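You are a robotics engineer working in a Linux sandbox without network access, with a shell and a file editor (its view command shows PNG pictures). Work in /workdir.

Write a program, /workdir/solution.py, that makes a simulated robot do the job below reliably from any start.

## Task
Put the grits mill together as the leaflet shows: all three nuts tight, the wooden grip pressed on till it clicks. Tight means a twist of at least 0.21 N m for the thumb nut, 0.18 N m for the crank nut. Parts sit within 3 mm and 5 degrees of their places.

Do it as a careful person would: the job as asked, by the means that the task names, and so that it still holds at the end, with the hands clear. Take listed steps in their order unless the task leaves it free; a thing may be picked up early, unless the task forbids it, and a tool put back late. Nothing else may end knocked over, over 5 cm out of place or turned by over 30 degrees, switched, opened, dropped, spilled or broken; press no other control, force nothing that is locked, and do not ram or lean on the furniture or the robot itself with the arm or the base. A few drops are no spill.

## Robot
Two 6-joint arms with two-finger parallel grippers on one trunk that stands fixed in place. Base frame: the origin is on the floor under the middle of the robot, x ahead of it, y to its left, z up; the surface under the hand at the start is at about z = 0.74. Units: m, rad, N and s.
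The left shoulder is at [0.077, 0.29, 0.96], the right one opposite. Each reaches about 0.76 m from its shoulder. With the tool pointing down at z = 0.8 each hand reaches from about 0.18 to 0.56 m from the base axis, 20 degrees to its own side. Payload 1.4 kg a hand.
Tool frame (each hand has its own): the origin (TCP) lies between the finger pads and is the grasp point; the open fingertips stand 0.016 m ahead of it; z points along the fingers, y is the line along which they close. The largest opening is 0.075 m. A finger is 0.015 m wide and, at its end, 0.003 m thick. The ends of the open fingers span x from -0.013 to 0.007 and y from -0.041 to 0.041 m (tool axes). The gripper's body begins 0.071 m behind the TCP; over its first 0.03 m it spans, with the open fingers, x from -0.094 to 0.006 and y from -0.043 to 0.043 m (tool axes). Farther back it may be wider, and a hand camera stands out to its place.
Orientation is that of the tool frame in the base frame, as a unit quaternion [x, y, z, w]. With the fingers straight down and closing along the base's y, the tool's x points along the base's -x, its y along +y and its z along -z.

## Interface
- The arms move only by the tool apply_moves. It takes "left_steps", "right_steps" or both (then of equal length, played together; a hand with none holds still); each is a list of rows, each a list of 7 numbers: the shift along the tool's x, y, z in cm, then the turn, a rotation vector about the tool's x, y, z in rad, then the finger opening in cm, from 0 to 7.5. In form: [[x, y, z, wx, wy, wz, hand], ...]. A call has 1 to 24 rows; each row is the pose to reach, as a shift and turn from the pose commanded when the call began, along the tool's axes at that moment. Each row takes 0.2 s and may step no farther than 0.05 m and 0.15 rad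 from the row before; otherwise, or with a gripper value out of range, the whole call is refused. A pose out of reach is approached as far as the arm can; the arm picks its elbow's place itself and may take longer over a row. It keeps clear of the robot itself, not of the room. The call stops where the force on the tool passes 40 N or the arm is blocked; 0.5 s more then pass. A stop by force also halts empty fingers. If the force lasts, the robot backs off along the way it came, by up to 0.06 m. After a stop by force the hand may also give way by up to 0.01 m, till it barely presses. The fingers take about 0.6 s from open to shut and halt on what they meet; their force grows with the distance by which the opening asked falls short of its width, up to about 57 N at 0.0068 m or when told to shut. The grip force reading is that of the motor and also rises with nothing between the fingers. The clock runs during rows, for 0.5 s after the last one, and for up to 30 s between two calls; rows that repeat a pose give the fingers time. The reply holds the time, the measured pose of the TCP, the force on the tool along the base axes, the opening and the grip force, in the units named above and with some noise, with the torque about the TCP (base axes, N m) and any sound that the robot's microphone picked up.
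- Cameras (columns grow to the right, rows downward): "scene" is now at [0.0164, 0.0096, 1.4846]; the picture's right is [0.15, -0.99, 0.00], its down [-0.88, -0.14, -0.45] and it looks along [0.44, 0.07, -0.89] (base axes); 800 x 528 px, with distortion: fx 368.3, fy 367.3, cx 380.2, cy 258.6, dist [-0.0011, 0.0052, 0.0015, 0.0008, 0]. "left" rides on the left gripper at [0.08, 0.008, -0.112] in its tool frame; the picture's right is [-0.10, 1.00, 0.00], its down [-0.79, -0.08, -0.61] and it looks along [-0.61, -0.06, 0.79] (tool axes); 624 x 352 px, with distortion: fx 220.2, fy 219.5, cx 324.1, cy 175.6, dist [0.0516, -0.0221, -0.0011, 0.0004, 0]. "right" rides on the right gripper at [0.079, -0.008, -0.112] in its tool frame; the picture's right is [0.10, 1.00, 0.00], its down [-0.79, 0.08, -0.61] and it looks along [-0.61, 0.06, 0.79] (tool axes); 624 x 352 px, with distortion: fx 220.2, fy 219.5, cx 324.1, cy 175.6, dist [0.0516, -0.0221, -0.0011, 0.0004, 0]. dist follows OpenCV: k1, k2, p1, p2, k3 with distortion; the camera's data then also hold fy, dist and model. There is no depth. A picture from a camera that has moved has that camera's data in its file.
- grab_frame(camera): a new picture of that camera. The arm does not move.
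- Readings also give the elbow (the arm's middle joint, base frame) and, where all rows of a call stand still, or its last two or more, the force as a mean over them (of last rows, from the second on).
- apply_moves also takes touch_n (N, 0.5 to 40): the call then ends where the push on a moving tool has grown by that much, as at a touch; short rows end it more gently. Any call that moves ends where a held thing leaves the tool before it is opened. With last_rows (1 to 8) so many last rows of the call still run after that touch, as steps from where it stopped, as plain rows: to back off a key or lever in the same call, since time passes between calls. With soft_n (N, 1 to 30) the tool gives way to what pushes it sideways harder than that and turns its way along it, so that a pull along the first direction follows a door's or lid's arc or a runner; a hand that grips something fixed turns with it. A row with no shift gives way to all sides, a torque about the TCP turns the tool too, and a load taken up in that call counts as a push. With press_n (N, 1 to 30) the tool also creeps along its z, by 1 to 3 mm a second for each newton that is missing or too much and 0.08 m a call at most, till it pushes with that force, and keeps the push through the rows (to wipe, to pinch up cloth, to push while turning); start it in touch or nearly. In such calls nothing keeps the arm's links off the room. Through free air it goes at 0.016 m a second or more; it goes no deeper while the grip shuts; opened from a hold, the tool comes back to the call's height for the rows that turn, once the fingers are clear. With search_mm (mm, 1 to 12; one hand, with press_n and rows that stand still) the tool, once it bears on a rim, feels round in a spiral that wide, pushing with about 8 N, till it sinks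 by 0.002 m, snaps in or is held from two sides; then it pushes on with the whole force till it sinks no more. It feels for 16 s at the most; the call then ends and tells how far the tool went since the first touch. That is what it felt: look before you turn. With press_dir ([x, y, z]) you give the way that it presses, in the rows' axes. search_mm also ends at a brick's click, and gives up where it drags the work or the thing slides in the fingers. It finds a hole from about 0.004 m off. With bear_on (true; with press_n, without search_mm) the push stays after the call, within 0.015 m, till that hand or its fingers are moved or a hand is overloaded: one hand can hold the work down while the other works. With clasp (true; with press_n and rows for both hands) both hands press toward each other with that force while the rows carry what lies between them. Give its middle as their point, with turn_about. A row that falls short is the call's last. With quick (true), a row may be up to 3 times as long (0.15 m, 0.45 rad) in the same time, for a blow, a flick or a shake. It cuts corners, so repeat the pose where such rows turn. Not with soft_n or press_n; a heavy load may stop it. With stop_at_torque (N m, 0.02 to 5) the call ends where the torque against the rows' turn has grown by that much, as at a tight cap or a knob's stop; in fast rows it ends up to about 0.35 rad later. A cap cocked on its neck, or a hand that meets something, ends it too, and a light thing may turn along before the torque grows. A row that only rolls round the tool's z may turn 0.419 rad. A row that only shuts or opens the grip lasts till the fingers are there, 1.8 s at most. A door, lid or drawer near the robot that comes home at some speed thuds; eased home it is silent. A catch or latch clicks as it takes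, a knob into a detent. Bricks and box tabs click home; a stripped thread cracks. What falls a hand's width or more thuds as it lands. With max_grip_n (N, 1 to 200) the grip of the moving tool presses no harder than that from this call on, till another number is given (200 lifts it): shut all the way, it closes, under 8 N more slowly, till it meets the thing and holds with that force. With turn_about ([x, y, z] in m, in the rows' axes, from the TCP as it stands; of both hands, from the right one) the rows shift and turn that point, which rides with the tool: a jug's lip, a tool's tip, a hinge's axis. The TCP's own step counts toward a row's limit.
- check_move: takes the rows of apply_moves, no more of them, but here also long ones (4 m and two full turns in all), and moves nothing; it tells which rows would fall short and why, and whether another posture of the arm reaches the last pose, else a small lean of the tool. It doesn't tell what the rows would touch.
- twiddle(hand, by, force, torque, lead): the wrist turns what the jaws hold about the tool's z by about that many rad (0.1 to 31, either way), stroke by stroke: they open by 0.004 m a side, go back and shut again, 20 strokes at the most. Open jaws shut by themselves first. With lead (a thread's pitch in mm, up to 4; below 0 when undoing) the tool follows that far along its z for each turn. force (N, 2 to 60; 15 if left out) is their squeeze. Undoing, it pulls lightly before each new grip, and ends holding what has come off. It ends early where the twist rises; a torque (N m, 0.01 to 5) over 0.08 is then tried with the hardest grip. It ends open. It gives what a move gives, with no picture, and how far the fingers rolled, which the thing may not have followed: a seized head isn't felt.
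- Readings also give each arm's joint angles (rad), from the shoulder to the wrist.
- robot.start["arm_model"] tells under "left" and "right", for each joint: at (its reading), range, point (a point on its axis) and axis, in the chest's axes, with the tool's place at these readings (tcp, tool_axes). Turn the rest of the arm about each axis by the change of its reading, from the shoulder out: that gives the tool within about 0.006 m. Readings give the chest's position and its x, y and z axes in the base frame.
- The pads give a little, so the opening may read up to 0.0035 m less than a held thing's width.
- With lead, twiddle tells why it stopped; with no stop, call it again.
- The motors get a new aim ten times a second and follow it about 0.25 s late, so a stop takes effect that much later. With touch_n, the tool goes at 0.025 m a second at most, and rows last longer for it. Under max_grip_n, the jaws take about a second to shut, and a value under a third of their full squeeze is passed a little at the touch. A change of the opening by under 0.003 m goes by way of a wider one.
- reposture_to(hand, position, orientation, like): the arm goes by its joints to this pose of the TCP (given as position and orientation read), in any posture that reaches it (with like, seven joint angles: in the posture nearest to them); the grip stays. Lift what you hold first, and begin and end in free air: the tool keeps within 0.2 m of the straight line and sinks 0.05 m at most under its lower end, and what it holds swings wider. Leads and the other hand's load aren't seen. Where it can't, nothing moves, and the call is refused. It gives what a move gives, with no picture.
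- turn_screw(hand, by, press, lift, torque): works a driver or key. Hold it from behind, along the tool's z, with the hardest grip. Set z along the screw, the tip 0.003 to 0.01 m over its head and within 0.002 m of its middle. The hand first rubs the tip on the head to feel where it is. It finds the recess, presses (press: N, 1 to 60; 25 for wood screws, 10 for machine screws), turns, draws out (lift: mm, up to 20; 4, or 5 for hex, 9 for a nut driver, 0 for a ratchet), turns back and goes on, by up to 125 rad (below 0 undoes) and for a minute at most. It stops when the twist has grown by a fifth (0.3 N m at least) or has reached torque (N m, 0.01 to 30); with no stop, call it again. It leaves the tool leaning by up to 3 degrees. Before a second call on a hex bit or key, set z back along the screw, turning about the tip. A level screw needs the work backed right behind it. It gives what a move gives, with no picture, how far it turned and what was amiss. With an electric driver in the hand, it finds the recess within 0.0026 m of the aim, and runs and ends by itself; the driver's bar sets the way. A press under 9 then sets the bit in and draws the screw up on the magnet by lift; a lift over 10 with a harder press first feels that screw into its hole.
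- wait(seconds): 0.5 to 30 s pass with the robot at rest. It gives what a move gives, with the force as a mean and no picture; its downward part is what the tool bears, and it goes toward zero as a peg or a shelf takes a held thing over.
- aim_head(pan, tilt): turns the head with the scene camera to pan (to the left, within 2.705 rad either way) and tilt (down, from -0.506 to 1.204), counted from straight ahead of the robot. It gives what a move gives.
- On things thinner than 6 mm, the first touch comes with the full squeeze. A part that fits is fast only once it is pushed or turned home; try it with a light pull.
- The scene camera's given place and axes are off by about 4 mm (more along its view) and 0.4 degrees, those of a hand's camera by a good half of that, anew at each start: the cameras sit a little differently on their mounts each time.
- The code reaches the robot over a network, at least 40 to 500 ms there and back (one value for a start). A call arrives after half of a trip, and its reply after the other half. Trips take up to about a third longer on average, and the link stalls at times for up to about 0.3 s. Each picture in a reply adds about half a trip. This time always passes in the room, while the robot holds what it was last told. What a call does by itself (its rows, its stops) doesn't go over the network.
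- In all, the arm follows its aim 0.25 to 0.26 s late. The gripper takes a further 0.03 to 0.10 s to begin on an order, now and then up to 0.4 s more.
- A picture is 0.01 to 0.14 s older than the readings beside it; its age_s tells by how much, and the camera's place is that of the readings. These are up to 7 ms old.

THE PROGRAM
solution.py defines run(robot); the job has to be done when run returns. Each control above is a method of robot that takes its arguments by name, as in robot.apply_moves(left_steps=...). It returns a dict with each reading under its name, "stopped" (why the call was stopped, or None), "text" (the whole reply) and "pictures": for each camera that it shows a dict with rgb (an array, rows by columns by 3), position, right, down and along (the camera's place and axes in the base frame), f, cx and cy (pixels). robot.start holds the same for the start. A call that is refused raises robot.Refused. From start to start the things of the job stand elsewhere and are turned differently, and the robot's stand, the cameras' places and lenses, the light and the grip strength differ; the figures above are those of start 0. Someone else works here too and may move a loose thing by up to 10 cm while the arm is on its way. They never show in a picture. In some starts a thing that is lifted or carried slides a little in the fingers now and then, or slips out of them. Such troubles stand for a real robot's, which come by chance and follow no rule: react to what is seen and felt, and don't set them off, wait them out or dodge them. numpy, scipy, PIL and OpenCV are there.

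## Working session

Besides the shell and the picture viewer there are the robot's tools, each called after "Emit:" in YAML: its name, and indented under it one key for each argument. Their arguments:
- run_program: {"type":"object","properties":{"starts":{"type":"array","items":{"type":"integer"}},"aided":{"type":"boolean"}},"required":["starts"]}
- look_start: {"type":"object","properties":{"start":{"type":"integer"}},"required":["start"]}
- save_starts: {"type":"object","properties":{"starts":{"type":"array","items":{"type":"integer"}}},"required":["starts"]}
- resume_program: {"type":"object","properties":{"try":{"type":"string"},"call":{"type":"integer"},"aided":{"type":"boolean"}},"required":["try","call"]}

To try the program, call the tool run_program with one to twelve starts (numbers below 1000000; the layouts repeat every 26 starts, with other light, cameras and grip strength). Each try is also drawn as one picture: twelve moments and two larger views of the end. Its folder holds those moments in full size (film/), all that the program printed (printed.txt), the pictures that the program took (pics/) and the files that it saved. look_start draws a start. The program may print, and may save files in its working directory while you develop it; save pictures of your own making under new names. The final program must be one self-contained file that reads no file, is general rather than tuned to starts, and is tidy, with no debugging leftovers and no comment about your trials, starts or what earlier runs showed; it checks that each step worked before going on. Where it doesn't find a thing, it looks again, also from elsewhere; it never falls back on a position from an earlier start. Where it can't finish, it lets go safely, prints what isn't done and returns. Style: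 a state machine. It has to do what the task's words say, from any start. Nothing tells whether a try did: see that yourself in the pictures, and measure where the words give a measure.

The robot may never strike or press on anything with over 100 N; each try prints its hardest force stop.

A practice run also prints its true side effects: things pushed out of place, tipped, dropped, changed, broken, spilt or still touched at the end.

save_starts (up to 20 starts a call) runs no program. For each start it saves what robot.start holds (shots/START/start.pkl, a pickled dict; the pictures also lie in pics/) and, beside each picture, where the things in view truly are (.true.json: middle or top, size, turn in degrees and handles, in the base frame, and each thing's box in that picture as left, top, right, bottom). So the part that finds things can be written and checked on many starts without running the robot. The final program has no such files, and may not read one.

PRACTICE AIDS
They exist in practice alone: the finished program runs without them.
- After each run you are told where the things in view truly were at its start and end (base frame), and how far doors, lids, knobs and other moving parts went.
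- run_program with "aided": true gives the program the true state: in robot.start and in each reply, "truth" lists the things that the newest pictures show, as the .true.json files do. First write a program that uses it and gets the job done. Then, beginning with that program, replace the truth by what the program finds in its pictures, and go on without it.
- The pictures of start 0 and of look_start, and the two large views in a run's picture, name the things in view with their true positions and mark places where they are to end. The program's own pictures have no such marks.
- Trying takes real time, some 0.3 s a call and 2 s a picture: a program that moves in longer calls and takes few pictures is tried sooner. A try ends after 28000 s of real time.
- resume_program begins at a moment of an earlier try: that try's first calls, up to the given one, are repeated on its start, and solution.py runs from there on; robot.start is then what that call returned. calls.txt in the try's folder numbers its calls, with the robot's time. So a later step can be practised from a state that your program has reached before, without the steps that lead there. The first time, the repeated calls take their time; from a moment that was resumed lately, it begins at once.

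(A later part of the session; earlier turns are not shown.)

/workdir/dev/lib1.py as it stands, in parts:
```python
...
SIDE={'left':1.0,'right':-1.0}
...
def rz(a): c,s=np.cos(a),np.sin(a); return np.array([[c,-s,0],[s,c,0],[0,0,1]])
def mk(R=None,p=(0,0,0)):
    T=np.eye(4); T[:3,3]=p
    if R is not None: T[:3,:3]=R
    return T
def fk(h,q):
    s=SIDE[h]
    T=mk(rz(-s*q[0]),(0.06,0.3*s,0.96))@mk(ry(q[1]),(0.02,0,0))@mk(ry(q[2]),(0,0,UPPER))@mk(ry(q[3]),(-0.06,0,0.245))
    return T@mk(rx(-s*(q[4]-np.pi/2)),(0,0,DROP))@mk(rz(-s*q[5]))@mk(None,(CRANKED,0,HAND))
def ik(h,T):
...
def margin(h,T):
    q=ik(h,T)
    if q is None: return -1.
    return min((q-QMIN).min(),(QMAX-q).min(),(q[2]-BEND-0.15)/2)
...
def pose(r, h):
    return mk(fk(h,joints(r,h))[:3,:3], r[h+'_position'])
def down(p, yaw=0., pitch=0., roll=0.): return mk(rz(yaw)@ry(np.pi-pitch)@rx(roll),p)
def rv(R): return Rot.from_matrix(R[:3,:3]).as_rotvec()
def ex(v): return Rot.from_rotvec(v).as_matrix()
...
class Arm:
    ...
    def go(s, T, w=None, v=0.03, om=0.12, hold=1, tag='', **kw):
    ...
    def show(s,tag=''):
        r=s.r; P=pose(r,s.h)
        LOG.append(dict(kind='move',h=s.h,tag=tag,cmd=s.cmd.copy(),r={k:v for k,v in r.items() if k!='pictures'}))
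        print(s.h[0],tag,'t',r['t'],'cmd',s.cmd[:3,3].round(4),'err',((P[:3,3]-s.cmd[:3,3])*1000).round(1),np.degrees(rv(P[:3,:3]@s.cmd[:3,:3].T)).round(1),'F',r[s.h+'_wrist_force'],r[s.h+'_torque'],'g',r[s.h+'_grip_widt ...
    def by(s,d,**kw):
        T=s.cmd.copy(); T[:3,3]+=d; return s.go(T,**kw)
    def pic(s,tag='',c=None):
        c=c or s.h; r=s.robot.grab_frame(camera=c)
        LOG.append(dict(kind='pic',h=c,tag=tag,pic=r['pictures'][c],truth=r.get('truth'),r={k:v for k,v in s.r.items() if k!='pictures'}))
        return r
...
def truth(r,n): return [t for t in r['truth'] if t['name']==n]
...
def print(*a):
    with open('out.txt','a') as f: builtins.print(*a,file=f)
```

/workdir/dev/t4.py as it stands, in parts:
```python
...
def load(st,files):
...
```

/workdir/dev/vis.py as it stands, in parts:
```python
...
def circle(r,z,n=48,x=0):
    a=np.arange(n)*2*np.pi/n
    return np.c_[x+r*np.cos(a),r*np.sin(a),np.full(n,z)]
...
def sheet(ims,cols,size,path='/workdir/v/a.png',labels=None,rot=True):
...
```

View /workdir/v/a.png

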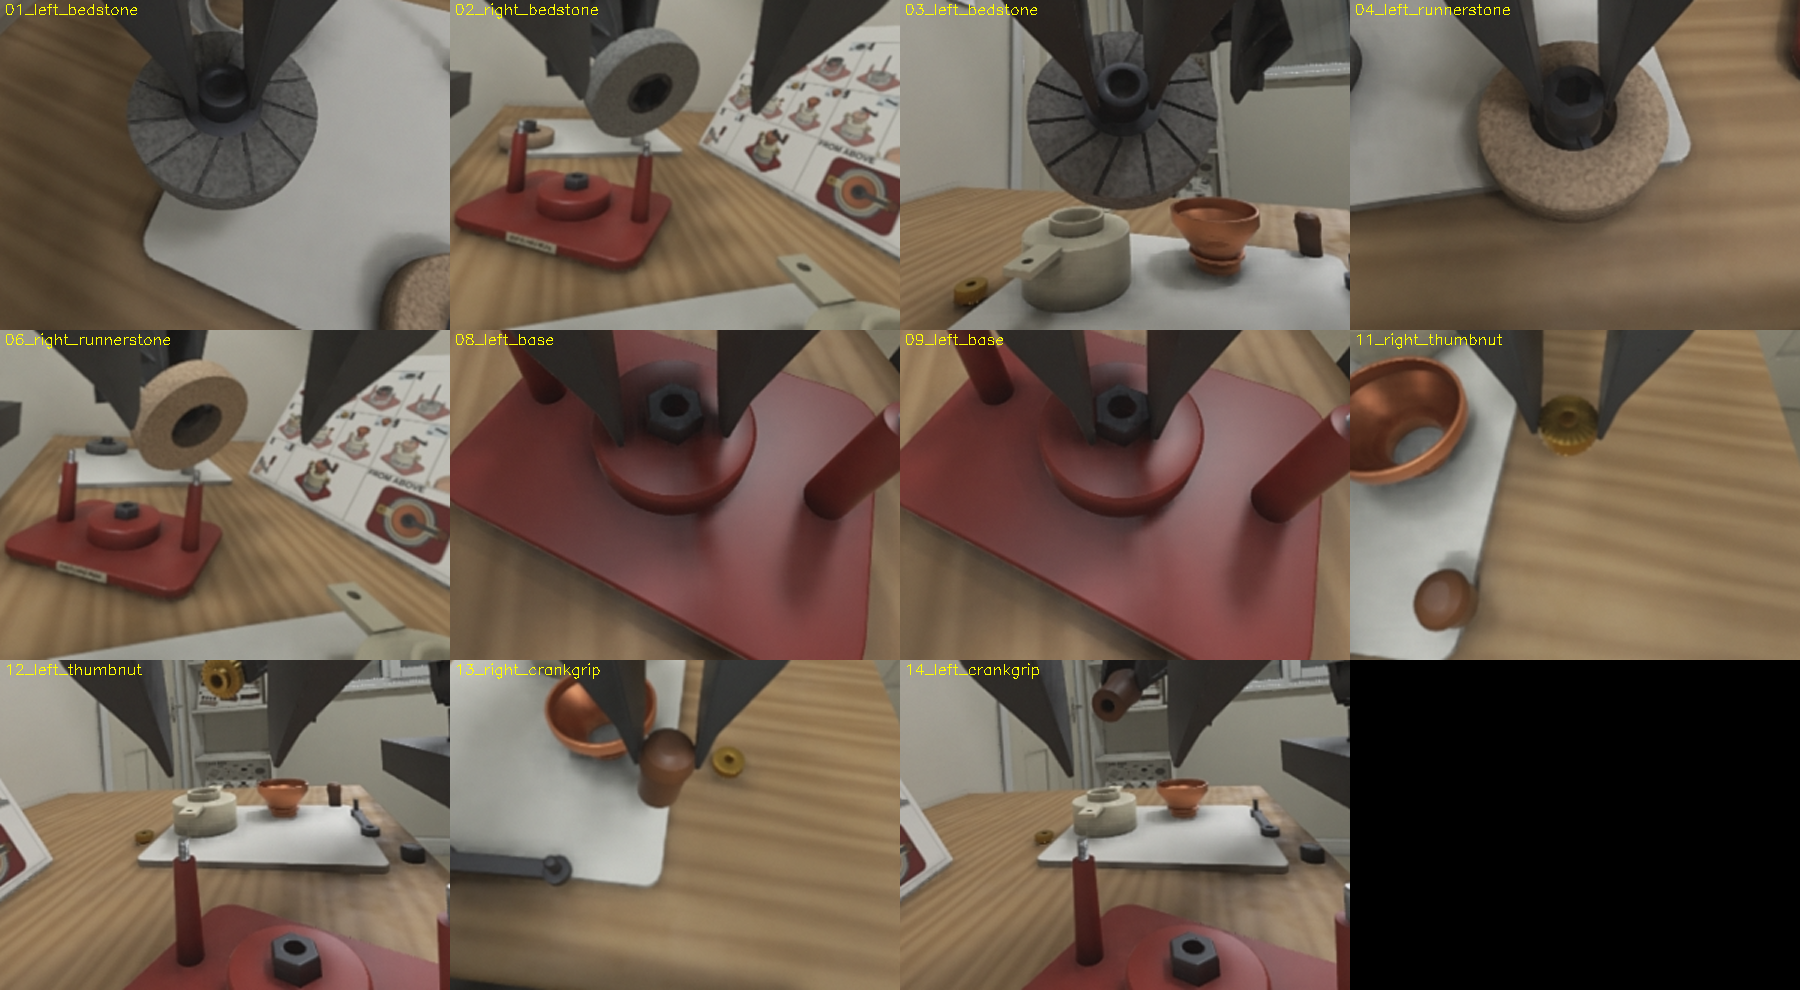

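```bash
cd /workdir; cat dev/lib1.py > solution.py; cat >> solution.py <<'EOF'
def play(robot,arms,qs,tag):
    kw={}
    for A,Q in zip(arms,qs):
        rows=[]
        for q in Q:
            D=np.linalg.inv(A.cmd)@fk(A.h,q); rows.append([float(x) for x in [*(D[:3,3]*100),*rv(D),A.w]])
        kw[A.h+'_steps']=rows; A.cmd=fk(A.h,Q[-1])
    r=robot.apply_moves(**kw)
    for A in arms: A.r=r; A.show(tag)
def main(robot):
    L=Arm(robot,'left'); R=Arm(robot,'right'); AR=[L,R]
    tr={t['name']:t for t in robot.start['truth'][::-1]}
    def tt(r,n): print('   truth',[(t['centre'],t['yaw'],t['tilt']) for t in truth(r,n)])
    R.go(down([0.5,-0.3,0.89],0,0.1)); L.go(down([0.36,0.3,0.86],0,0.1))
    q0=[ik(A.h,A.cmd) for A in AR]; s=np.array([1,1,-1,1,1,1])*0.003; k=0
    for d in [1]*18+[-1]*28+[1]*26:
        k+=d; play(robot,AR,[[q+k*s] for q in q0],'stair')
    rng=np.random.default_rng(0); amp=np.array([10,36,28,26,14,13])/1000*[1,1,-1,1,1,1]
    for i in range(16):
        d=rng.normal(0,0.03,6); n=(10,10,20,20)[i%4]; rep=(1,2,1,1)[i%4]; g=(1,1,1,1.5)[i%4]
        play(robot,AR,[[q+d]+[q+d+g*amp*(-1)**j*(1-0.7*j/n) for j in range(n) for _ in range(rep)]+[q+d] for q in q0],'dither%d'%(i%4))
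    b=tr['grits mill base']
    if b['centre'][0]>0.5:
        R.go(down([0.3,-0.4,0.95]))
        c=np.array(b['centre']); u=rz(np.radians(b['yaw']))[:,0]*0.078; p=c+u*np.sign(u[1]); p[2]=0.785; yaw=np.arctan2(p[1]-0.3,p[0]-0.06)
        L.go(down([0.36,0.2,0.95],0,0.3)); L.go(down(p+[0,0,0.1],yaw,0.8),w=5); L.go(down(p,yaw,0.8)); L.go(L.cmd,w=0,tag='shut'); L.pic('post')
        for i in range(7): L.by([-0.016,0.008,0],v=0.005); tt(L.r,'grits mill base')
        L.pic('post'); L.go(pose(L.r,'left')); L.go(L.cmd,w=5); L.by([0,0,0.12])
EOF
```

```text
(no output)
```

Emit:
run_program:
  starts: [19,17,11]
  aided: true

```text
start 19: the program crashed; ended at 72 s after 77 calls; force stops 0; side effects: none; picture: runs/007_start19/film.png
truly, at the start (base frame, m): grits mill base middle [0.536, 0.018, 0.789], turned -17.0 degrees; meal pan middle [0.491, 0.412, 0.761], turned -72.0 degrees; bed stone middle [0.296, 0.454, 0.764], turned -86.0 degrees; mill spindle middle [0.503, 0.239, 0.821], turned -86.0 degrees; runner stone middle [0.385, 0.234, 0.769], turned 145.0 degrees; stone case middle [0.574, -0.338, 0.779], turned 78.0 degrees; hopper middle [0.413, -0.207, 0.777], turned -2.0 degrees; mill crank middle [0.454, -0.467, 0.76], turned 65.0 degrees; thumb nut middle [0.547, -0.153, 0.747], turned 80.0 degrees; thumb nut middle [0.316, -0.117, 0.747], turned 7.0 degrees; crank nut middle [0.257, -0.391, 0.748], turned 175.0 degrees; crank grip middle [0.267, -0.175, 0.76], turned -149.0 degrees; white board middle [0.428, 0.315, 0.76], turned -86.0 degrees; white board middle [0.457, -0.315, 0.745], turned -88.0 degrees
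truly, at the end (base frame, m): grits mill base middle [0.536, 0.018, 0.789], turned -17.0 degrees; meal pan middle [0.491, 0.412, 0.761], turned -72.0 degrees; bed stone middle [0.296, 0.454, 0.764], turned -86.0 degrees; mill spindle middle [0.503, 0.239, 0.821], turned -86.0 degrees; runner stone middle [0.385, 0.234, 0.769], turned 145.0 degrees; stone case middle [0.574, -0.338, 0.779], turned 78.0 degrees; hopper middle [0.413, -0.207, 0.777], turned -2.0 degrees; mill crank middle [0.454, -0.467, 0.76], turned 65.0 degrees; thumb nut middle [0.547, -0.153, 0.747], turned 80.0 degrees; thumb nut middle [0.316, -0.117, 0.747], turned 7.0 degrees; crank nut middle [0.257, -0.391, 0.748], turned 175.0 degrees; crank grip middle [0.267, -0.175, 0.76], turned -149.0 degrees; white board middle [0.428, 0.315, 0.76], turned -86.0 degrees; white board middle [0.457, -0.315, 0.745], turned -88.0 degrees; leaflet middle [0.806, -0.055, 0.873], turned -96.0 degrees
Traceback (most recent call last):
  File "solution.py", line 72, in run
    try: main(robot)
         ~~~~^^^^^^^
  File "solution.py", line 104, in main
    play(robot,AR,[[q+d]+[q+d+g*amp*(-1)**j*(1-0.7*j/n) for j in range(n) for _ in range(rep)]+[q+d] for q in q0],'dither%d'%(i%4))
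    ~~~~^^^^^^^^^^^^^^^^^^^^^^^^^^^^^^^^^^^^^^^^^^^^^^^^^^^^^^^^^^^^^^^^^^^^^^^^^^^^^^^^^^^^^^^^^^^^^^^^^^^^^^^^^^^^^^^^^^^^^^^^^^^
  File "solution.py", line 91, in play
    r=robot.apply_moves(**kw)
Refused: row 1 steps farther than a row can; nothing moved

start 17: the program crashed; ended at 85 s after 77 calls; force stops 0; side effects: none; picture: runs/007_start17/film.png
truly, at the start (base frame, m): grits mill base middle [0.372, 0.159, 0.789], turned -29.0 degrees; meal pan middle [0.484, 0.505, 0.761], turned 106.0 degrees; bed stone middle [0.324, 0.571, 0.763], turned 90.0 degrees; mill spindle middle [0.49, 0.342, 0.821], turned -89.0 degrees; runner stone middle [0.3, 0.374, 0.769], turned 12.0 degrees; stone case middle [0.565, -0.179, 0.779], turned 88.0 degrees; hopper middle [0.573, 0.028, 0.767], turned 57.0 degrees; mill crank middle [0.261, -0.297, 0.754], turned -111.0 degrees; thumb nut middle [0.418, -0.098, 0.757], turned -12.0 degrees; thumb nut middle [0.466, -0.297, 0.747], turned -124.0 degrees; crank nut middle [0.337, -0.278, 0.758], turned -75.0 degrees; crank grip middle [0.413, -0.262, 0.77], turned -153.0 degrees; white board middle [0.445, -0.155, 0.745], turned -90.0 degrees; white board middle [0.419, 0.421, 0.76], turned -89.0 degrees
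truly, at the end (base frame, m): grits mill base middle [0.372, 0.159, 0.789], turned -29.0 degrees; meal pan middle [0.484, 0.505, 0.761], turned 106.0 degrees; bed stone middle [0.324, 0.571, 0.763], turned 90.0 degrees; runner stone middle [0.3, 0.374, 0.769], turned 12.0 degrees; stone case middle [0.565, -0.179, 0.779], turned 88.0 degrees; hopper middle [0.573, 0.028, 0.767], turned 57.0 degrees; mill crank middle [0.261, -0.297, 0.754], turned -111.0 degrees; thumb nut middle [0.418, -0.098, 0.757], turned -12.0 degrees; thumb nut middle [0.466, -0.297, 0.747], turned -124.0 degrees; crank nut middle [0.337, -0.278, 0.758], turned -75.0 degrees; crank grip middle [0.413, -0.262, 0.77], turned -153.0 degrees; white board middle [0.419, 0.421, 0.76], turned -89.0 degrees; white board middle [0.445, -0.155, 0.745], turned -90.0 degrees
Traceback (most recent call last):
  File "solution.py", line 72, in run
    try: main(robot)
         ~~~~^^^^^^^
  File "solution.py", line 104, in main
    play(robot,AR,[[q+d]+[q+d+g*amp*(-1)**j*(1-0.7*j/n) for j in range(n) for _ in range(rep)]+[q+d] for q in q0],'dither%d'%(i%4))
    ~~~~^^^^^^^^^^^^^^^^^^^^^^^^^^^^^^^^^^^^^^^^^^^^^^^^^^^^^^^^^^^^^^^^^^^^^^^^^^^^^^^^^^^^^^^^^^^^^^^^^^^^^^^^^^^^^^^^^^^^^^^^^^^
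  File "solution.py", line 91, in play
    r=robot.apply_moves(**kw)
Refused: row 1 steps farther than a row can; nothing moved

start 11: the program crashed; ended at 73 s after 77 calls; force stops 0; side effects: none; picture: runs/007_start11/film.png
truly, at the start (base frame, m): grits mill base middle [0.399, 0.052, 0.789], turned -85.0 degrees; meal pan middle [0.507, 0.36, 0.761], turned -68.0 degrees; bed stone middle [0.359, 0.47, 0.765], turned -9.0 degrees; mill spindle middle [0.449, 0.249, 0.821], turned -92.0 degrees; runner stone middle [0.224, 0.245, 0.769], turned -41.0 degrees; stone case middle [0.442, -0.305, 0.779], turned -85.0 degrees; hopper middle [0.23, -0.001, 0.767], turned 117.0 degrees; mill crank middle [0.374, -0.123, 0.763], turned -60.0 degrees; thumb nut middle [0.203, 0.131, 0.747], turned 108.0 degrees; thumb nut middle [0.521, -0.112, 0.747], turned 160.0 degrees; crank grip middle [0.228, -0.287, 0.77], turned -113.0 degrees; white board middle [0.381, 0.331, 0.76], turned -92.0 degrees; white board middle [0.345, -0.255, 0.745], turned -90.0 degrees; leaflet middle [0.684, 0.037, 0.873], turned -97.0 degrees
truly, at the end (base frame, m): grits mill base middle [0.399, 0.052, 0.789], turned -85.0 degrees; meal pan middle [0.507, 0.36, 0.761], turned -68.0 degrees; bed stone middle [0.359, 0.47, 0.765], turned -9.0 degrees; mill spindle middle [0.449, 0.249, 0.821], turned -92.0 degrees; runner stone middle [0.224, 0.245, 0.769], turned -41.0 degrees; stone case middle [0.442, -0.305, 0.779], turned -85.0 degrees; hopper middle [0.23, -0.001, 0.767], turned 117.0 degrees; mill crank middle [0.374, -0.123, 0.763], turned -60.0 degrees; thumb nut middle [0.203, 0.131, 0.747], turned 108.0 degrees; thumb nut middle [0.521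, -0.112, 0.747], turned 160.0 degrees; crank grip middle [0.228, -0.287, 0.77], turned -113.0 degrees; white board middle [0.381, 0.331, 0.76], turned -92.0 degrees; white board middle [0.345, -0.255, 0.745], turned -90.0 degrees; leaflet middle [0.684, 0.037, 0.873], turned -97.0 degrees
Traceback (most recent call last):
  File "solution.py", line 72, in run
    try: main(robot)
         ~~~~^^^^^^^
  File "solution.py", line 104, in main
    play(robot,AR,[[q+d]+[q+d+g*amp*(-1)**j*(1-0.7*j/n) for j in range(n) for _ in range(rep)]+[q+d] for q in q0],'dither%d'%(i%4))
    ~~~~^^^^^^^^^^^^^^^^^^^^^^^^^^^^^^^^^^^^^^^^^^^^^^^^^^^^^^^^^^^^^^^^^^^^^^^^^^^^^^^^^^^^^^^^^^^^^^^^^^^^^^^^^^^^^^^^^^^^^^^^^^^
  File "solution.py", line 91, in play
    r=robot.apply_moves(**kw)
Refused: row 1 steps farther than a row can; nothing moved
```

```bash
cd /workdir; tail -n 19 runs/007_start19/out.txt | cut -c1-220; cd dev; cat > plot.py <<'EOF'
import cv2, numpy as np
COL=[(200,0,0),(0,0,220),(0,150,0),(0,140,220),(160,0,160),(120,120,0),(0,0,0)]
def plot(series,size=(310,240),title='',line=True):
    W,H=size; im=np.full((H,W,3),255,np.uint8); al=np.vstack(series); lo=al.min(0); hi=al.max(0)+1e-9
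    f=lambda p:np.c_[30+(p[:,0]-lo[0])/(hi[0]-lo[0])*(W-36),H-16-(p[:,1]-lo[1])/(hi[1]-lo[1])*(H-32)].astype(np.int32)
    if lo[1]<0<hi[1]: cv2.polylines(im,[f(np.array([[lo[0],0],[hi[0],0]]))],False,(190,190,190))
    for s,c in zip(series,COL*9):
        if line: cv2.polylines(im,[f(s)],False,c,1,cv2.LINE_AA)
        else:
            for p in f(s): cv2.circle(im,tuple(p),1,c,-1)
    for t,p in ((title,(60,11)),('%.3g'%hi[1],(0,20)),('%.3g'%lo[1],(0,H-16)),('%.3g'%lo[0],(30,H-3)),('%.3g'%hi[0],(W-40,H-3))): cv2.putText(im,t,p,0,0.4,(0,0,0))
    return im
EOF
cat > t9.py <<'EOF'
from ba import *
from plot import plot
ims=[]
for h in SIDE:
    ser=[[] for j in range(6)]
    for st in (19,17,11):
        L=[e for e in pickle.load(open(f'../runs/007_start{st}/log.pkl','rb')) if e['kind']=='move' and e['h']==h]
        E=[e for e in L if e['tag']=='stair']; d=np.array([ik(h,e['cmd'])-np.delete(e['r'][h+'_joint angles'],2) for e in E])*1000
        for j in range(6): ser[j].append(np.c_[np.arange(len(d)),d[:,j]])
        for k in range(4):
            E=[e for e in L if e['tag']=='dither%d'%k]; d=np.array([ik(h,e['cmd'])-np.delete(e['r'][h+'_joint angles'],2) for e in E])*1000; p=np.array([e['cmd'][:3,3]-e['r'][h+'_position'] for e in E])*1000
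            print(h,st,k,d.mean(0).round(0),d.std(0).round(1),p.mean(0).round(1),p.std(0).round(1))
    ims+=[plot(s,title=f'{h} J{j+1}') for j,s in enumerate(ser)]
sheet(ims,6,(310,240),rot=False)
EOF
python3 t9.py
```

```text
r stair t 57.9 cmd [ 0.4983 -0.2915  0.8855] err [ 0.4 -2.7  6. ] [ 0.5 -0.9  0.1] F [-3.0, 0.3, -0.8] [0.01, -0.04, 0.04] g 0.075 0.0 
l stair t 58.8 cmd [0.3603 0.2947 0.8584] err [-1.9  1.   1.1] [-0.6 -0.6 -0.3] F [-1.6, 0.1, -0.1] [-0.01, -0.02, -0.01] g 0.075 0.0 
r stair t 58.8 cmd [ 0.4981 -0.2905  0.885 ] err [ 0.6 -3.2  6.4] [ 0.7 -1.1  0.2] F [-2.1, -0.1, 0.3] [0.03, 0.01, 0.04] g 0.075 0.1 
l stair t 59.7 cmd [0.3603 0.2941 0.8583] err [-2.   1.7  1.2] [-0.6 -0.5 -0.3] F [-2.3, -0.2, -0.7] [-0.01, -0.03, -0.04] g 0.075 0.0 
r stair t 59.7 cmd [ 0.4979 -0.2896  0.8845] err [ 0.8 -2.9  3.9] [ 0.8 -0.7 -0.1] F [-4.2, -0.5, -0.1] [0.01, -0.05, 0.02] g 0.075 0.1 
l stair t 60.5 cmd [0.3603 0.2936 0.8581] err [-2.   1.6  1. ] [-0.8 -0.8 -0.2] F [-2.7, 0.4, -0.3] [-0.04, 0.0, 0.01] g 0.075 0.1 
r stair t 60.5 cmd [ 0.4977 -0.2886  0.884 ] err [ 0.5 -1.9  5.1] [ 0.6 -0.8 -0.1] F [-4.3, 0.1, -1.0] [0.06, 0.01, 0.03] g 0.075 0.0 
l stair t 61.2 cmd [0.3603 0.2931 0.858 ] err [-1.9  1.3  1.2] [-0.6 -0.8 -0.4] F [-2.2, -0.2, 0.2] [-0.05, -0.05, -0.07] g 0.075 0.1 
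r stair t 61.2 cmd [ 0.4975 -0.2877  0.8836] err [ 0.7 -2.3  5.5] [ 0.6 -0.8 -0.1] F [-3.2, -0.8, 0.0] [0.08, 0.02, 0.04] g 0.075 0.0 
l stair t 62.0 cmd [0.3604 0.2925 0.8578] err [-1.2  0.4  0.9] [-0.5 -0.3 -0.1] F [-2.2, 1.5, 0.2] [-0.09, -0.03, 0.0] g 0.075 0.1 
r stair t 62.0 cmd [ 0.4973 -0.2868  0.8831] err [ 0.9 -1.9  5.9] [ 0.8 -1.  -0.1] F [-3.6, -0.6, 0.0] [0.03, -0.04, 0.07] g 0.075 0.0 
l stair t 62.8 cmd [0.3604 0.292  0.8577] err [-1.7  1.   1.1] [-0.7 -0.4 -0.2] F [-1.9, 0.2, -0.2] [-0.01, -0.01, -0.01] g 0.075 0.0 
r stair t 62.8 cmd [ 0.4971 -0.2858  0.8826] err [ 0.2 -2.   4.9] [ 0.6 -0.7  0. ] F [-4.2, -0.2, -1.0] [0.04, 0.0, 0.03] g 0.075 0.1 
l stair t 63.6 cmd [0.3604 0.2915 0.8575] err [-1.5  1.3  1.4] [-0.8 -0.7 -0. ] F [-2.2, 0.6, 0.1] [0.01, 0.01, -0.01] g 0.075 0.1 
r stair t 63.6 cmd [ 0.4968 -0.2849  0.8821] err [ 0.6 -1.6  6. ] [ 0.7 -0.8  0. ] F [-3.6, -0.6, -0.7] [0.03, -0.04, 0.03] g 0.075 0.1 
l dither0 t 66.6 cmd [0.3528 0.2957 0.8573] err [-1.7  0.8 -3.2] [0.4 0.7 0.1] F [-0.4, 1.0, 0.0] [0.03, 0.0, 0.03] g 0.075 0.0 
r dither0 t 66.6 cmd [ 0.4946 -0.2952  0.8873] err [-1.4  0.8 -8.7] [-0.5  1.3 -0.1] F [1.1, 0.7, 0.2] [-0.01, 0.01, -0.06] g 0.075 0.0 
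l dither1 t 71.6 cmd [0.3735 0.2846 0.8557] err [-2.2  0.5 -2.2] [ 0.1  0.5 -0.1] F [0.1, 0.2, -0.5] [-0.02, -0.03, -0.01] g 0.075 0.0 
r dither1 t 71.6 cmd [ 0.5121 -0.2791  0.8823] err [-0.3  0.4 -4. ] [-0.3  0.4 -0.2] F [-0.2, -0.1, -0.4] [0.0, 0.0, -0.01] g 0.075 0.1 
left 19 0 [ -1. -10.  -2.  -0.  -7.  -3.] [0. 0. 0. 0. 0. 0.] [ 1.7 -0.8  3.2] [0. 0. 0.]
left 19 1 [ 1. -3. -7.  1. -1.  3.] [0. 0. 0. 0. 0. 0.] [ 2.2 -0.5  2.2] [0. 0. 0.]
left 19 2 nan nan nan nan
left 19 3 nan nan nan nan
left 17 0 [-1. -8.  2. -5. -7. -3.] [0. 0. 0. 0. 0. 0.] [ 1.8 -0.7  1.7] [0. 0. 0.]
left 17 1 [ 2. -3. -5. -3. -3.  3.] [0. 0. 0. 0. 0. 0.] [ 2.7 -1.3  1.7] [0. 0. 0.]
left 17 2 nan nan nan nan
left 17 3 nan nan nan nan
left 11 0 [ -1. -12.  -2.  -2.  -5.  -6.] [0. 0. 0. 0. 0. 0.] [ 1.7 -0.3  3.1] [0. 0. 0.]
left 11 1 [ 1. -4. -1. -1.  0. -1.] [0. 0. 0. 0. 0. 0.] [ 1.4 -0.2  1.6] [0. 0. 0.]
left 11 2 nan nan nan nan
left 11 3 nan nan nan nan
right 19 0 [ -5. -24.   6.  -4.  -9.  -6.] [0. 0. 0. 0. 0. 0.] [ 1.4 -0.8  8.7] [0. 0. 0.]
right 19 1 [ -3. -11.   4.   0.  -5.  -6.] [0. 0. 0. 0. 0. 0.] [ 0.3 -0.4  4. ] [0. 0. 0.]
right 19 2 nan nan nan nan
right 19 3 nan nan nan nan
right 17 0 [ -1. -17.  -5.   1.  -5.  -5.] [0. 0. 0. 0. 0. 0.] [ 2.4 -0.1  8.1] [0. 0. 0.]
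right 17 1 [-1.  1. -1. -2. -3. -1.] [0. 0. 0. 0. 0. 0.] [ 0.7  0.1 -0.4] [0. 0. 0.]
right 17 2 nan nan nan nan
right 17 3 nan nan nan nan
right 11 0 [ -5. -27.   7.  -4.  -7.  -6.] [0. 0. 0. 0. 0. 0.] [ 1.1 -1.3  9.2] [0. 0. 0.]
right 11 1 [-3. -4.  4. -2. -1. -2.] [0. 0. 0. 0. 0. 0.] [ 0.1 -0.7  0.6] [0. 0. 0.]
right 11 2 nan nan nan nan
right 11 3 nan nan nan nan/workdir/dev/t9.py:12: RuntimeWarning: Mean of empty slice.
  print(h,st,k,d.mean(0).round(0),d.std(0).round(1),p.mean(0).round(1),p.std(0).round(1))
numpy/_core/_methods.py:144: RuntimeWarning: invalid value encountered in scalar divide
  ret = ret.dtype.type(ret / rcount)
numpy/_core/_methods.py:222: RuntimeWarning: Degrees of freedom <= 0 for slice
  ret = _var(a, axis=axis, dtype=dtype, out=out, ddof=ddof,
numpy/_core/_methods.py:180: RuntimeWarning: invalid value encountered in divide
  arrmean = um.true_divide(arrmean, div, out=arrmean,
numpy/_core/_methods.py:214: RuntimeWarning: invalid value encountered in scalar divide
  ret = ret.dtype.type(ret / rcount)
```

View /workdir/v/a.png

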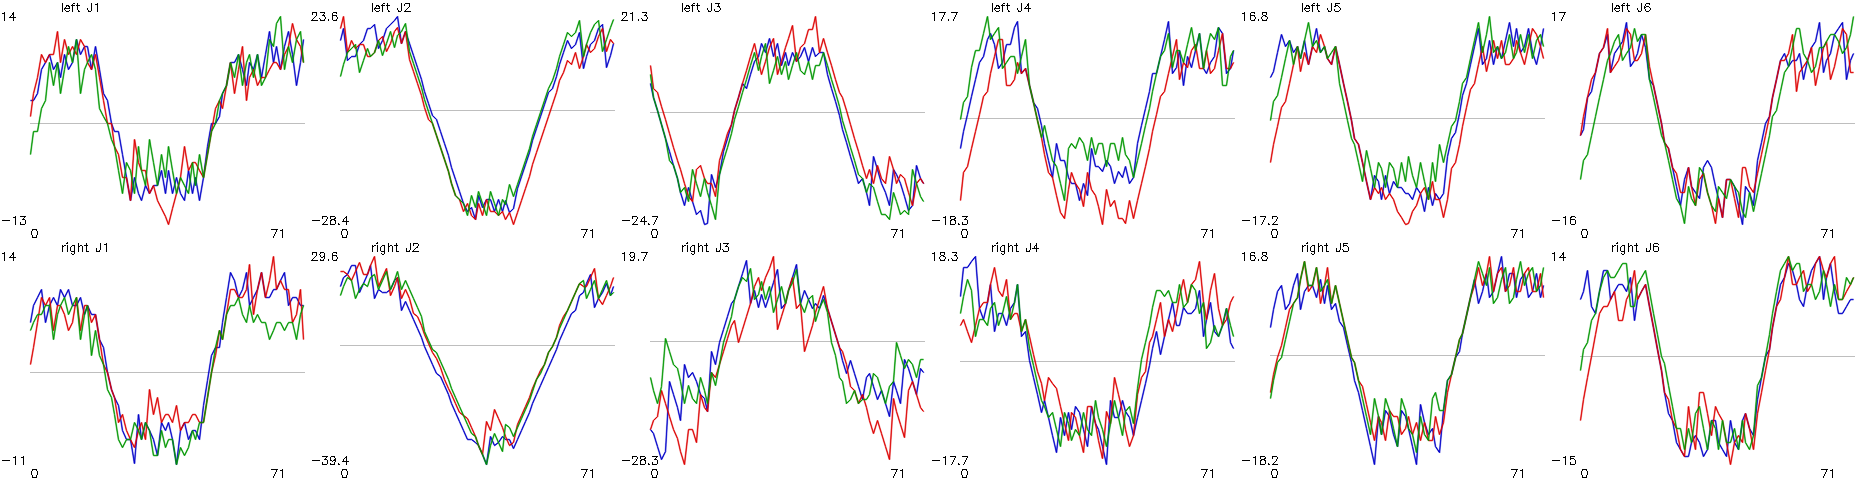

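```bash
cd /workdir/dev; cat >> kin.py <<'EOF'
def jacobian(h,q):
    T=fk(h,q); o=[]
    for j in range(6):
        U=fk(h,q+1e-5*np.eye(6)[j]); o.append(np.r_[U[:3,3]-T[:3,3],Rot.from_matrix(U[:3,:3]@T[:3,:3].T).as_rotvec()]/1e-5)
    return np.array(o).T
EOF
cat > t10.py <<'EOF'
from ba import *
L=[e for e in pickle.load(open(f'../runs/006_start0/log.pkl','rb')) if e['kind']=='move']
def f(e):
    h=e['h']; q=np.delete(e['r'][h+'_joint angles'],2); return (ik(h,e['cmd'])-q),-jacobian(h,q).T@np.r_[e['r'][h+'_wrist_force'],e['r'][h+'_torque']]
for e in L:
    if 70<e['r']['t']<82: d,t=f(e); print(e['r']['t'],(d*1000).round(0),t.round(2))
L=[e for st in (19,17,11) for e in pickle.load(open(f'../runs/007_start{st}/log.pkl','rb')) if e['kind']=='move' and e['tag']=='stair']
X=np.array([f(e) for e in L])
for j in range(6): p=np.polyfit(X[:,0,j],X[:,1,j],1); print(j,p.round(2),(X[:,1,j]-np.polyval(p,X[:,0,j])).std().round(3))
# dead band vs posture
R=[]
for fn in glob.glob('../runs/005*/log.pkl'):
    prev={}
    for e in pickle.load(open(fn,'rb')):
        if e['kind']!='move': continue
        h=e['h']; q=np.delete(e['r'][h+'_joint angles'],2)
        if h in prev:
            Dm=inv(prev[h])@e['cmd']; qq=ik(h,prev[h]@mk(ex(rv(Dm)*0.8),Dm[:3,3]*0.8)); R.append(np.r_[q,ik(h,e['cmd'])-qq,ik(h,e['cmd'])-q])
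        prev[h]=e['cmd']
R=np.array(R); q=R[:,:6]; r2=0.264*np.sin(q[:,1])+0.252*np.sin(q[:,1]+q[:,2]-0.24)
for j in range(6):
    for s in (1,-1):
        k=R[:,6+j]*s>0.04; p=np.polyfit(r2[k]-0.35,R[k,12+j]*1000,1); print(j+1,s,k.sum(),p.round(1),(R[k,12+j]*1000-np.polyval(p,r2[k]-0.35)).std().round(1))
EOF
python3 t10.py; cd ..; cat dev/lib1.py > solution.py; cat >> solution.py <<'EOF'
def main(robot):
    L=Arm(robot,'left'); R=Arm(robot,'right'); AR=[L,R]
    tr={t['name']:t for t in robot.start['truth'][::-1]}
    def tt(r,n): print('   truth',[(t['centre'],t['yaw'],t['tilt']) for t in truth(r,n)])
    b=tr['grits mill base']
    R.go(down([0.3,-0.4,0.95]))
    for x in (0.26,0.24,0.22,0.2,0.18):
        for yaw,pit in ((0,0),(0,0.2),(0,-0.4),(1.57,0),(1.0,0)):
            T=down([x,-0.1,0.76],yaw,pit); U=down([0.3,-0.1,0.8],yaw,pit); rows=[]
            for V in (U,T): D=np.linalg.inv(R.cmd)@V; rows.append([float(x) for x in [*(D[:3,3]*100),*rv(D),4]])
            print(x,yaw,pit,round(margin('right',T),2),robot.check_move(right_steps=rows)['text'][:170].replace('\n',' '))
    c=np.array(b['centre']); u=rz(np.radians(b['yaw']))[:,0]*0.078; p=c+u*np.sign(u[1]); p[2]=0.785; yaw=np.arctan2(p[1]-0.3,p[0]-0.06)
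    L.go(down([0.36,0.2,0.95],0,0.3)); L.go(down(p+[0,0,0.1],yaw,0.8),w=5); L.go(down(p,yaw,0.8)); L.go(L.cmd,w=0,tag='shut'); L.pic('post')
    for i in range(7): L.by([-0.022,0.004,0],v=0.005); tt(L.r,'grits mill base')
    L.pic('post'); L.go(pose(L.r,'left')); L.go(L.cmd,w=5); L.by([0,0,0.12])
    T=down([0.36,0.25,0.95],0,0.3)
    r=robot.reposture_to(hand='left',position=T[:3,3].tolist(),orientation=Rot.from_matrix(T[:3,:3]).as_quat().tolist()); L.r=r; L.cmd=T; L.show('repost'); L.by([0.03,0,0]); L.by([-0.03,0,0])
    R.go(down([0.45,-0.33,0.8],0,0.18),w=0); R.go(down([0.45,-0.33,0.765],0,0.18))
    for i in range(7): R.by([0,0,-0.008])
    R.by([0,0,0.15])
EOF
```

```text
70.3 [  8.  18. -15. -25. -11.  -8.] [ 0.1  -0.31 -0.53 -0.26 -0.01 -0.05]
71.6 [  6.  18. -13. -26.  -5.  -9.] [ 0.35 -0.57 -1.02 -0.56 -0.11 -0.16]
73.5 [  6.  -5. -27.   6.  -5.  -9.] [-0.04 -1.85 -2.   -0.35 -0.   -0.16]
75.5 [  6. -28. -41.  39.  -5.  -9.] [ 0.27 -3.96 -2.78  0.11  0.03 -0.15]
77.5 [  6. -47. -57.  76.  -5.  -9.] [ 0.77 -6.46 -4.44 -0.01 -0.04 -0.17]
79.4 [  8. -67. -73. 110.  -4.  -9.] [ 0.66 -8.73 -5.55  0.19  0.23 -0.17]
81.7 [ -34. -105.   -6.  139.  101.   26.] [-2.57 -4.28 -0.79  1.93  1.23  0.41]
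0 [12.33 -0.01] 0.186
1 [-10.25  -0.08] 0.254
2 [43.45 -0.01] 0.398
3 [-40.6   -0.05] 0.33
4 [-2.82  0.  ] 0.084
5 [2.9 0. ] 0.031
1 1 62 [-15.7   1.1] 3.2
1 -1 52 [ 8.6 -0.3] 3.1
2 1 75 [44.8 17.9] 4.8
2 -1 23 [-82.9 -21.9] 5.9
3 1 27 [-39.6   7.8] 6.5
3 -1 77 [ -8.5 -17.9] 8.3
4 1 72 [17.  11.8] 5.4
4 -1 24 [ 34.2 -11.7] 5.1
5 1 43 [ 3.4 12.3] 2.5
5 -1 33 [  8.6 -11.3] 2.5
6 1 65 [-0.5 12. ] 3.5
6 -1 69 [  0.4 -11. ] 2.8
```

Emit:
run_program:
  starts: [19]
  aided: true

```text
start 19: the program ran to its end; ended at 43 s after 55 calls; force stops 0; side effects: none; picture: runs/008_start19/film.png
truly, at the start (base frame, m): grits mill base middle [0.536, 0.018, 0.789], turned -17.0 degrees; meal pan middle [0.491, 0.412, 0.761], turned -72.0 degrees; bed stone middle [0.296, 0.454, 0.764], turned -86.0 degrees; mill spindle middle [0.503, 0.239, 0.821], turned -86.0 degrees; runner stone middle [0.385, 0.234, 0.769], turned 145.0 degrees; stone case middle [0.574, -0.338, 0.779], turned 78.0 degrees; hopper middle [0.413, -0.207, 0.777], turned -2.0 degrees; mill crank middle [0.454, -0.467, 0.76], turned 65.0 degrees; thumb nut middle [0.547, -0.153, 0.747], turned 80.0 degrees; thumb nut middle [0.316, -0.117, 0.747], turned 7.0 degrees; crank nut middle [0.257, -0.391, 0.748], turned 175.0 degrees; crank grip middle [0.267, -0.175, 0.76], turned -149.0 degrees; white board middle [0.428, 0.315, 0.76], turned -86.0 degrees; white board middle [0.457, -0.315, 0.745], turned -88.0 degrees
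truly, at the end (base frame, m): grits mill base middle [0.43, 0.058, 0.789], turned -12.0 degrees; meal pan middle [0.491, 0.412, 0.761], turned -72.0 degrees; bed stone middle [0.296, 0.454, 0.764], turned -86.0 degrees; mill spindle middle [0.503, 0.239, 0.821], turned -86.0 degrees; runner stone middle [0.385, 0.234, 0.769], turned 145.0 degrees; stone case middle [0.574, -0.338, 0.779], turned 78.0 degrees; hopper middle [0.413, -0.207, 0.777], turned -2.0 degrees; mill crank middle [0.454, -0.467, 0.76], turned 65.0 degrees; thumb nut middle [0.547, -0.153, 0.747], turned 80.0 degrees; thumb nut middle [0.316, -0.117, 0.747], turned 7.0 degrees; crank nut middle [0.257, -0.391, 0.748], turned 175.0 degrees; crank grip middle [0.267, -0.175, 0.76], turned -149.0 degrees; white board middle [0.457, -0.315, 0.745], turned -88.0 degrees; white board middle [0.428, 0.315, 0.76], turned -86.0 degrees
```

```bash
cd /workdir; cat runs/008*/out.txt | cut -c1-190 | sed 's/every row is in reach/ok/'
```

```text
r  t 1.6 cmd [ 0.3  -0.4   0.95] err [-0.4 -2.6  5.5] [-0.3 -0.5  0.1] F [-0.6, -1.0, 0.7] [-0.02, 0.01, 0.0] g 0.075 0.1 
0.26 0 0 0.88 ok
0.26 0 0.2 0.74 right hand would fall short: row 2 (row 2: the arm would meet the robot's body; short by 0.018 m and 0.0 rad; no clear posture reaches the last pose from here; it does wi
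0.26 0 -0.4 0.64 ok
0.26 1.57 0 0.88 ok
0.26 1.0 0 0.86 ok
0.24 0 0 0.83 ok
0.24 0 0.2 0.68 right hand would fall short: row 2 (row 2: the arm would meet the robot's body; short by 0.026 m and 0.0 rad; no clear posture reaches the last pose from here; it does wi
0.24 0 -0.4 0.7 ok
0.24 1.57 0 0.85 ok
0.24 1.0 0 0.89 ok
0.22 0 0 0.77 ok
0.22 0 0.2 0.63 right hand would fall short: row 2 (row 2: the arm would meet the robot's body; short by 0.032 m and 0.0 rad; no clear posture reaches the last pose from here; it does wi
0.22 0 -0.4 0.75 ok
0.22 1.57 0 0.79 right hand would fall short: row 2 (row 2: the arm would meet the robot's body; short by 0.008 m and 0.0 rad; no clear posture reaches the last pose from here; it does wi
0.22 1.0 0 0.83 ok
0.2 0 0 0.7 ok
0.2 0 0.2 0.58 right hand would fall short: row 2 (row 2: the arm would meet the robot's body; short by 0.039 m and 0.0 rad; no clear posture reaches the last pose from here; it does wi
0.2 0 -0.4 0.8 ok
0.2 1.57 0 0.75 right hand would fall short: row 2 (row 2: the arm would meet the robot's body; short by 0.029 m and 0.0 rad; no clear posture reaches the last pose from here; it does wi
0.2 1.0 0 0.78 right hand would fall short: row 2 (row 2: the arm would meet the robot's body; short by 0.022 m and 0.0 rad; no clear posture reaches the last pose from here; it does wi
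0.18 0 0 0.65 ok
0.18 0 0.2 0.53 right hand would fall short: row 2 (row 2: the arm would meet the robot's body; short by 0.046 m and 0.0 rad; no clear posture reaches the last pose from here; it does wi
0.18 0 -0.4 0.85 ok
0.18 1.57 0 0.71 right hand would fall short: row 2 (row 2: the arm would meet the robot's body; short by 0.05 m and 0.0 rad; no clear posture reaches the last pose from here)
0.18 1.0 0 0.73 right hand would fall short: row 2 (row 2: the arm would meet the robot's body; short by 0.042 m and 0.0 rad; no clear posture reaches the last pose from here)
l  t 5.2 cmd [0.36 0.2  0.95] err [-1.1 -3.6 -1.6] [-0.5  1.5  0.3] F [1.6, -0.8, 1.2] [-0.02, 0.03, 0.04] g 0.075 0.0 
l  t 7.4 cmd [0.4614 0.0408 0.885 ] err [-1.2  6.   2.8] [0.5 0.6 1.3] F [-1.8, 1.2, 0.4] [0.03, 0.04, 0.0] g 0.0503 0.1 
l  t 8.9 cmd [0.4614 0.0408 0.785 ] err [3.3 1.4 8. ] [0. 0. 1.] F [0.8, 0.3, 0.3] [-0.02, 0.05, 0.05] g 0.0503 0.0 
l shut t 10.2 cmd [0.4614 0.0408 0.785 ] err [-2.3 -8.6  8.2] [-1.3  0.3 -1. ] F [-0.5, -0.4, 2.9] [0.04, 0.11, -0.07] g 0.0184 60.2 
l  t 12.1 cmd [0.4394 0.0448 0.785 ] err [ 16.3 -14.7   9.8] [-3.5 -2.9 -1.1] F [6.0, -3.7, 0.1] [-0.09, 0.2, -0.16] g 0.0184 59.8 
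   truth [([0.536, 0.018, 0.789], -17.0, 0)]
l  t 13.9 cmd [0.4174 0.0488 0.785 ] err [ 29.8 -15.3  11.2] [-4.6 -5.1  0.8] F [14.1, -8.1, -3.3] [-0.27, 0.11, -0.08] g 0.0184 59.9 
   truth [([0.53, 0.022, 0.789], -17.0, 0)]
l  t 15.7 cmd [0.3954 0.0528 0.785 ] err [ 33.2 -10.2  11.7] [-4.5 -5.1  2.9] F [14.9, -5.7, -5.2] [-0.41, 0.06, -0.04] g 0.0188 60.5 
   truth [([0.512, 0.032, 0.789], -18.0, 0)]
l  t 17.5 cmd [0.3734 0.0568 0.785 ] err [34.6 -7.7 12.1] [-4.7 -5.   4.1] F [13.2, -3.7, -5.0] [-0.52, 0.15, 0.02] g 0.0188 60.0 
   truth [([0.492, 0.04, 0.789], -17.0, 0)]
l  t 19.3 cmd [0.3514 0.0608 0.785 ] err [33.9 -6.8 12.5] [-4.6 -4.7  4.7] F [13.3, -3.8, -5.6] [-0.61, 0.04, 0.13] g 0.0188 60.0 
   truth [([0.471, 0.047, 0.789], -15.0, 0)]
l  t 21.1 cmd [0.3294 0.0648 0.785 ] err [34.7 -7.1 13.1] [-4.6 -4.8  5.3] F [13.6, -3.1, -10.0] [-0.56, 0.13, 0.06] g 0.0188 59.6 
   truth [([0.451, 0.053, 0.789], -13.0, 0)]
l  t 22.9 cmd [0.3074 0.0688 0.785 ] err [34.4 -8.3 13.8] [-4.9 -4.5  5.7] F [13.7, -2.3, -10.1] [-0.64, 0.21, 0.12] g 0.0188 59.3 
   truth [([0.43, 0.058, 0.789], -12.0, 0)]
l  t 24.2 cmd [0.3418 0.0605 0.7988] err [ 2.4  2.8 -0.5] [ 0.1 -0.2  0.7] F [4.4, 1.3, -4.8] [-0.34, 0.21, -0.14] g 0.0187 60.1 
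l  t 25.4 cmd [0.3418 0.0605 0.7988] err [ 2.4  2.7 -0.5] [ 0.1 -0.1  0.7] F [0.2, 0.0, 1.0] [0.0, -0.02, 0.03] g 0.0504 0.0 
l  t 27.0 cmd [0.3418 0.0605 0.9188] err [ 2.   2.  -4.1] [ 0.  -0.3  0.5] F [-0.1, 0.9, -0.7] [-0.04, -0.05, -0.03] g 0.0504 0.0 
l repost t 28.1 cmd [0.36 0.25 0.95] err [13.2  1.8  2.5] [ 0.5 -4.2  1. ] F [-2.6, -1.1, -0.7] [0.03, -0.07, 0.03] g 0.0504 0.0 
l  t 29.4 cmd [0.39 0.25 0.95] err [-2.1 -0.3  0.3] [ 0.2 -0.6  0.3] F [-1.7, 0.1, -0.5] [0.03, -0.03, 0.03] g 0.0504 0.1 
l  t 30.6 cmd [0.36 0.25 0.95] err [3.8 1.5 0.2] [ 0.3  0.2 -0. ] F [1.4, -0.3, 1.0] [0.02, -0.02, 0.03] g 0.0504 0.0 
r  t 32.9 cmd [ 0.45 -0.33  0.8 ] err [-7.8 -2.6  2.1] [-0.3  0.9  0. ] F [-2.2, -0.5, 0.1] [0.02, 0.0, 0.0] g 0.0001 45.7 
r  t 34.1 cmd [ 0.45  -0.33   0.765] err [ 3.4 -3.3  8.8] [-0.4 -0.6  0. ] F [-0.2, -0.1, 2.2] [-0.01, 0.04, 0.02] g 0.0001 45.6 
r  t 35.1 cmd [ 0.45  -0.33   0.757] err [ 4.4 -3.6  9.4] [-0.4 -0.7 -0. ] F [-0.6, -0.1, 1.5] [-0.01, 0.03, 0.05] g 0.0001 44.8 
r  t 36.1 cmd [ 0.45  -0.33   0.749] err [ 4.4 -3.4 16.9] [-0.4 -0.7  0. ] F [-0.5, -1.0, 7.5] [0.04, 0.12, 0.01] g 0.0001 45.2 
r  t 37.1 cmd [ 0.45  -0.33   0.741] err [ 4.3 -3.5 24.6] [-0.4 -0.8  0. ] F [-2.4, 0.1, 11.7] [-0.02, 0.09, 0.05] g 0.0001 44.2 
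r  t 38.1 cmd [ 0.45  -0.33   0.733] err [ 4.3 -3.7 32.1] [-0.4 -0.8 -0. ] F [-4.2, 0.6, 14.8] [0.01, 0.14, -0.01] g 0.0001 45.9 
r  t 39.1 cmd [ 0.45  -0.33   0.725] err [ 4.5 -3.7 39.6] [-0.4 -0.7 -0. ] F [-5.7, 0.3, 20.9] [0.01, 0.14, 0.05] g 0.0001 45.4 
r  t 40.1 cmd [ 0.45  -0.33   0.717] err [ 4.5 -3.7 47.1] [-0.4 -0.7 -0. ] F [-6.3, 0.9, 25.3] [0.03, 0.17, 0.01] g 0.0001 44.8 
r  t 41.1 cmd [ 0.45  -0.33   0.709] err [ 4.6 -3.6 54.4] [-0.4 -0.2 -0.1] F [-6.9, -0.2, 29.9] [-0.04, 0.16, 0.03] g 0.0001 44.9 
r  t 43.1 cmd [ 0.45  -0.33   0.859] err [ -3.   -2.5 -11.5] [-0.2  1.3  0. ] F [-0.1, 0.3, -0.5] [-0.06, -0.03, 0.0] g 0.0001 45.3 
```

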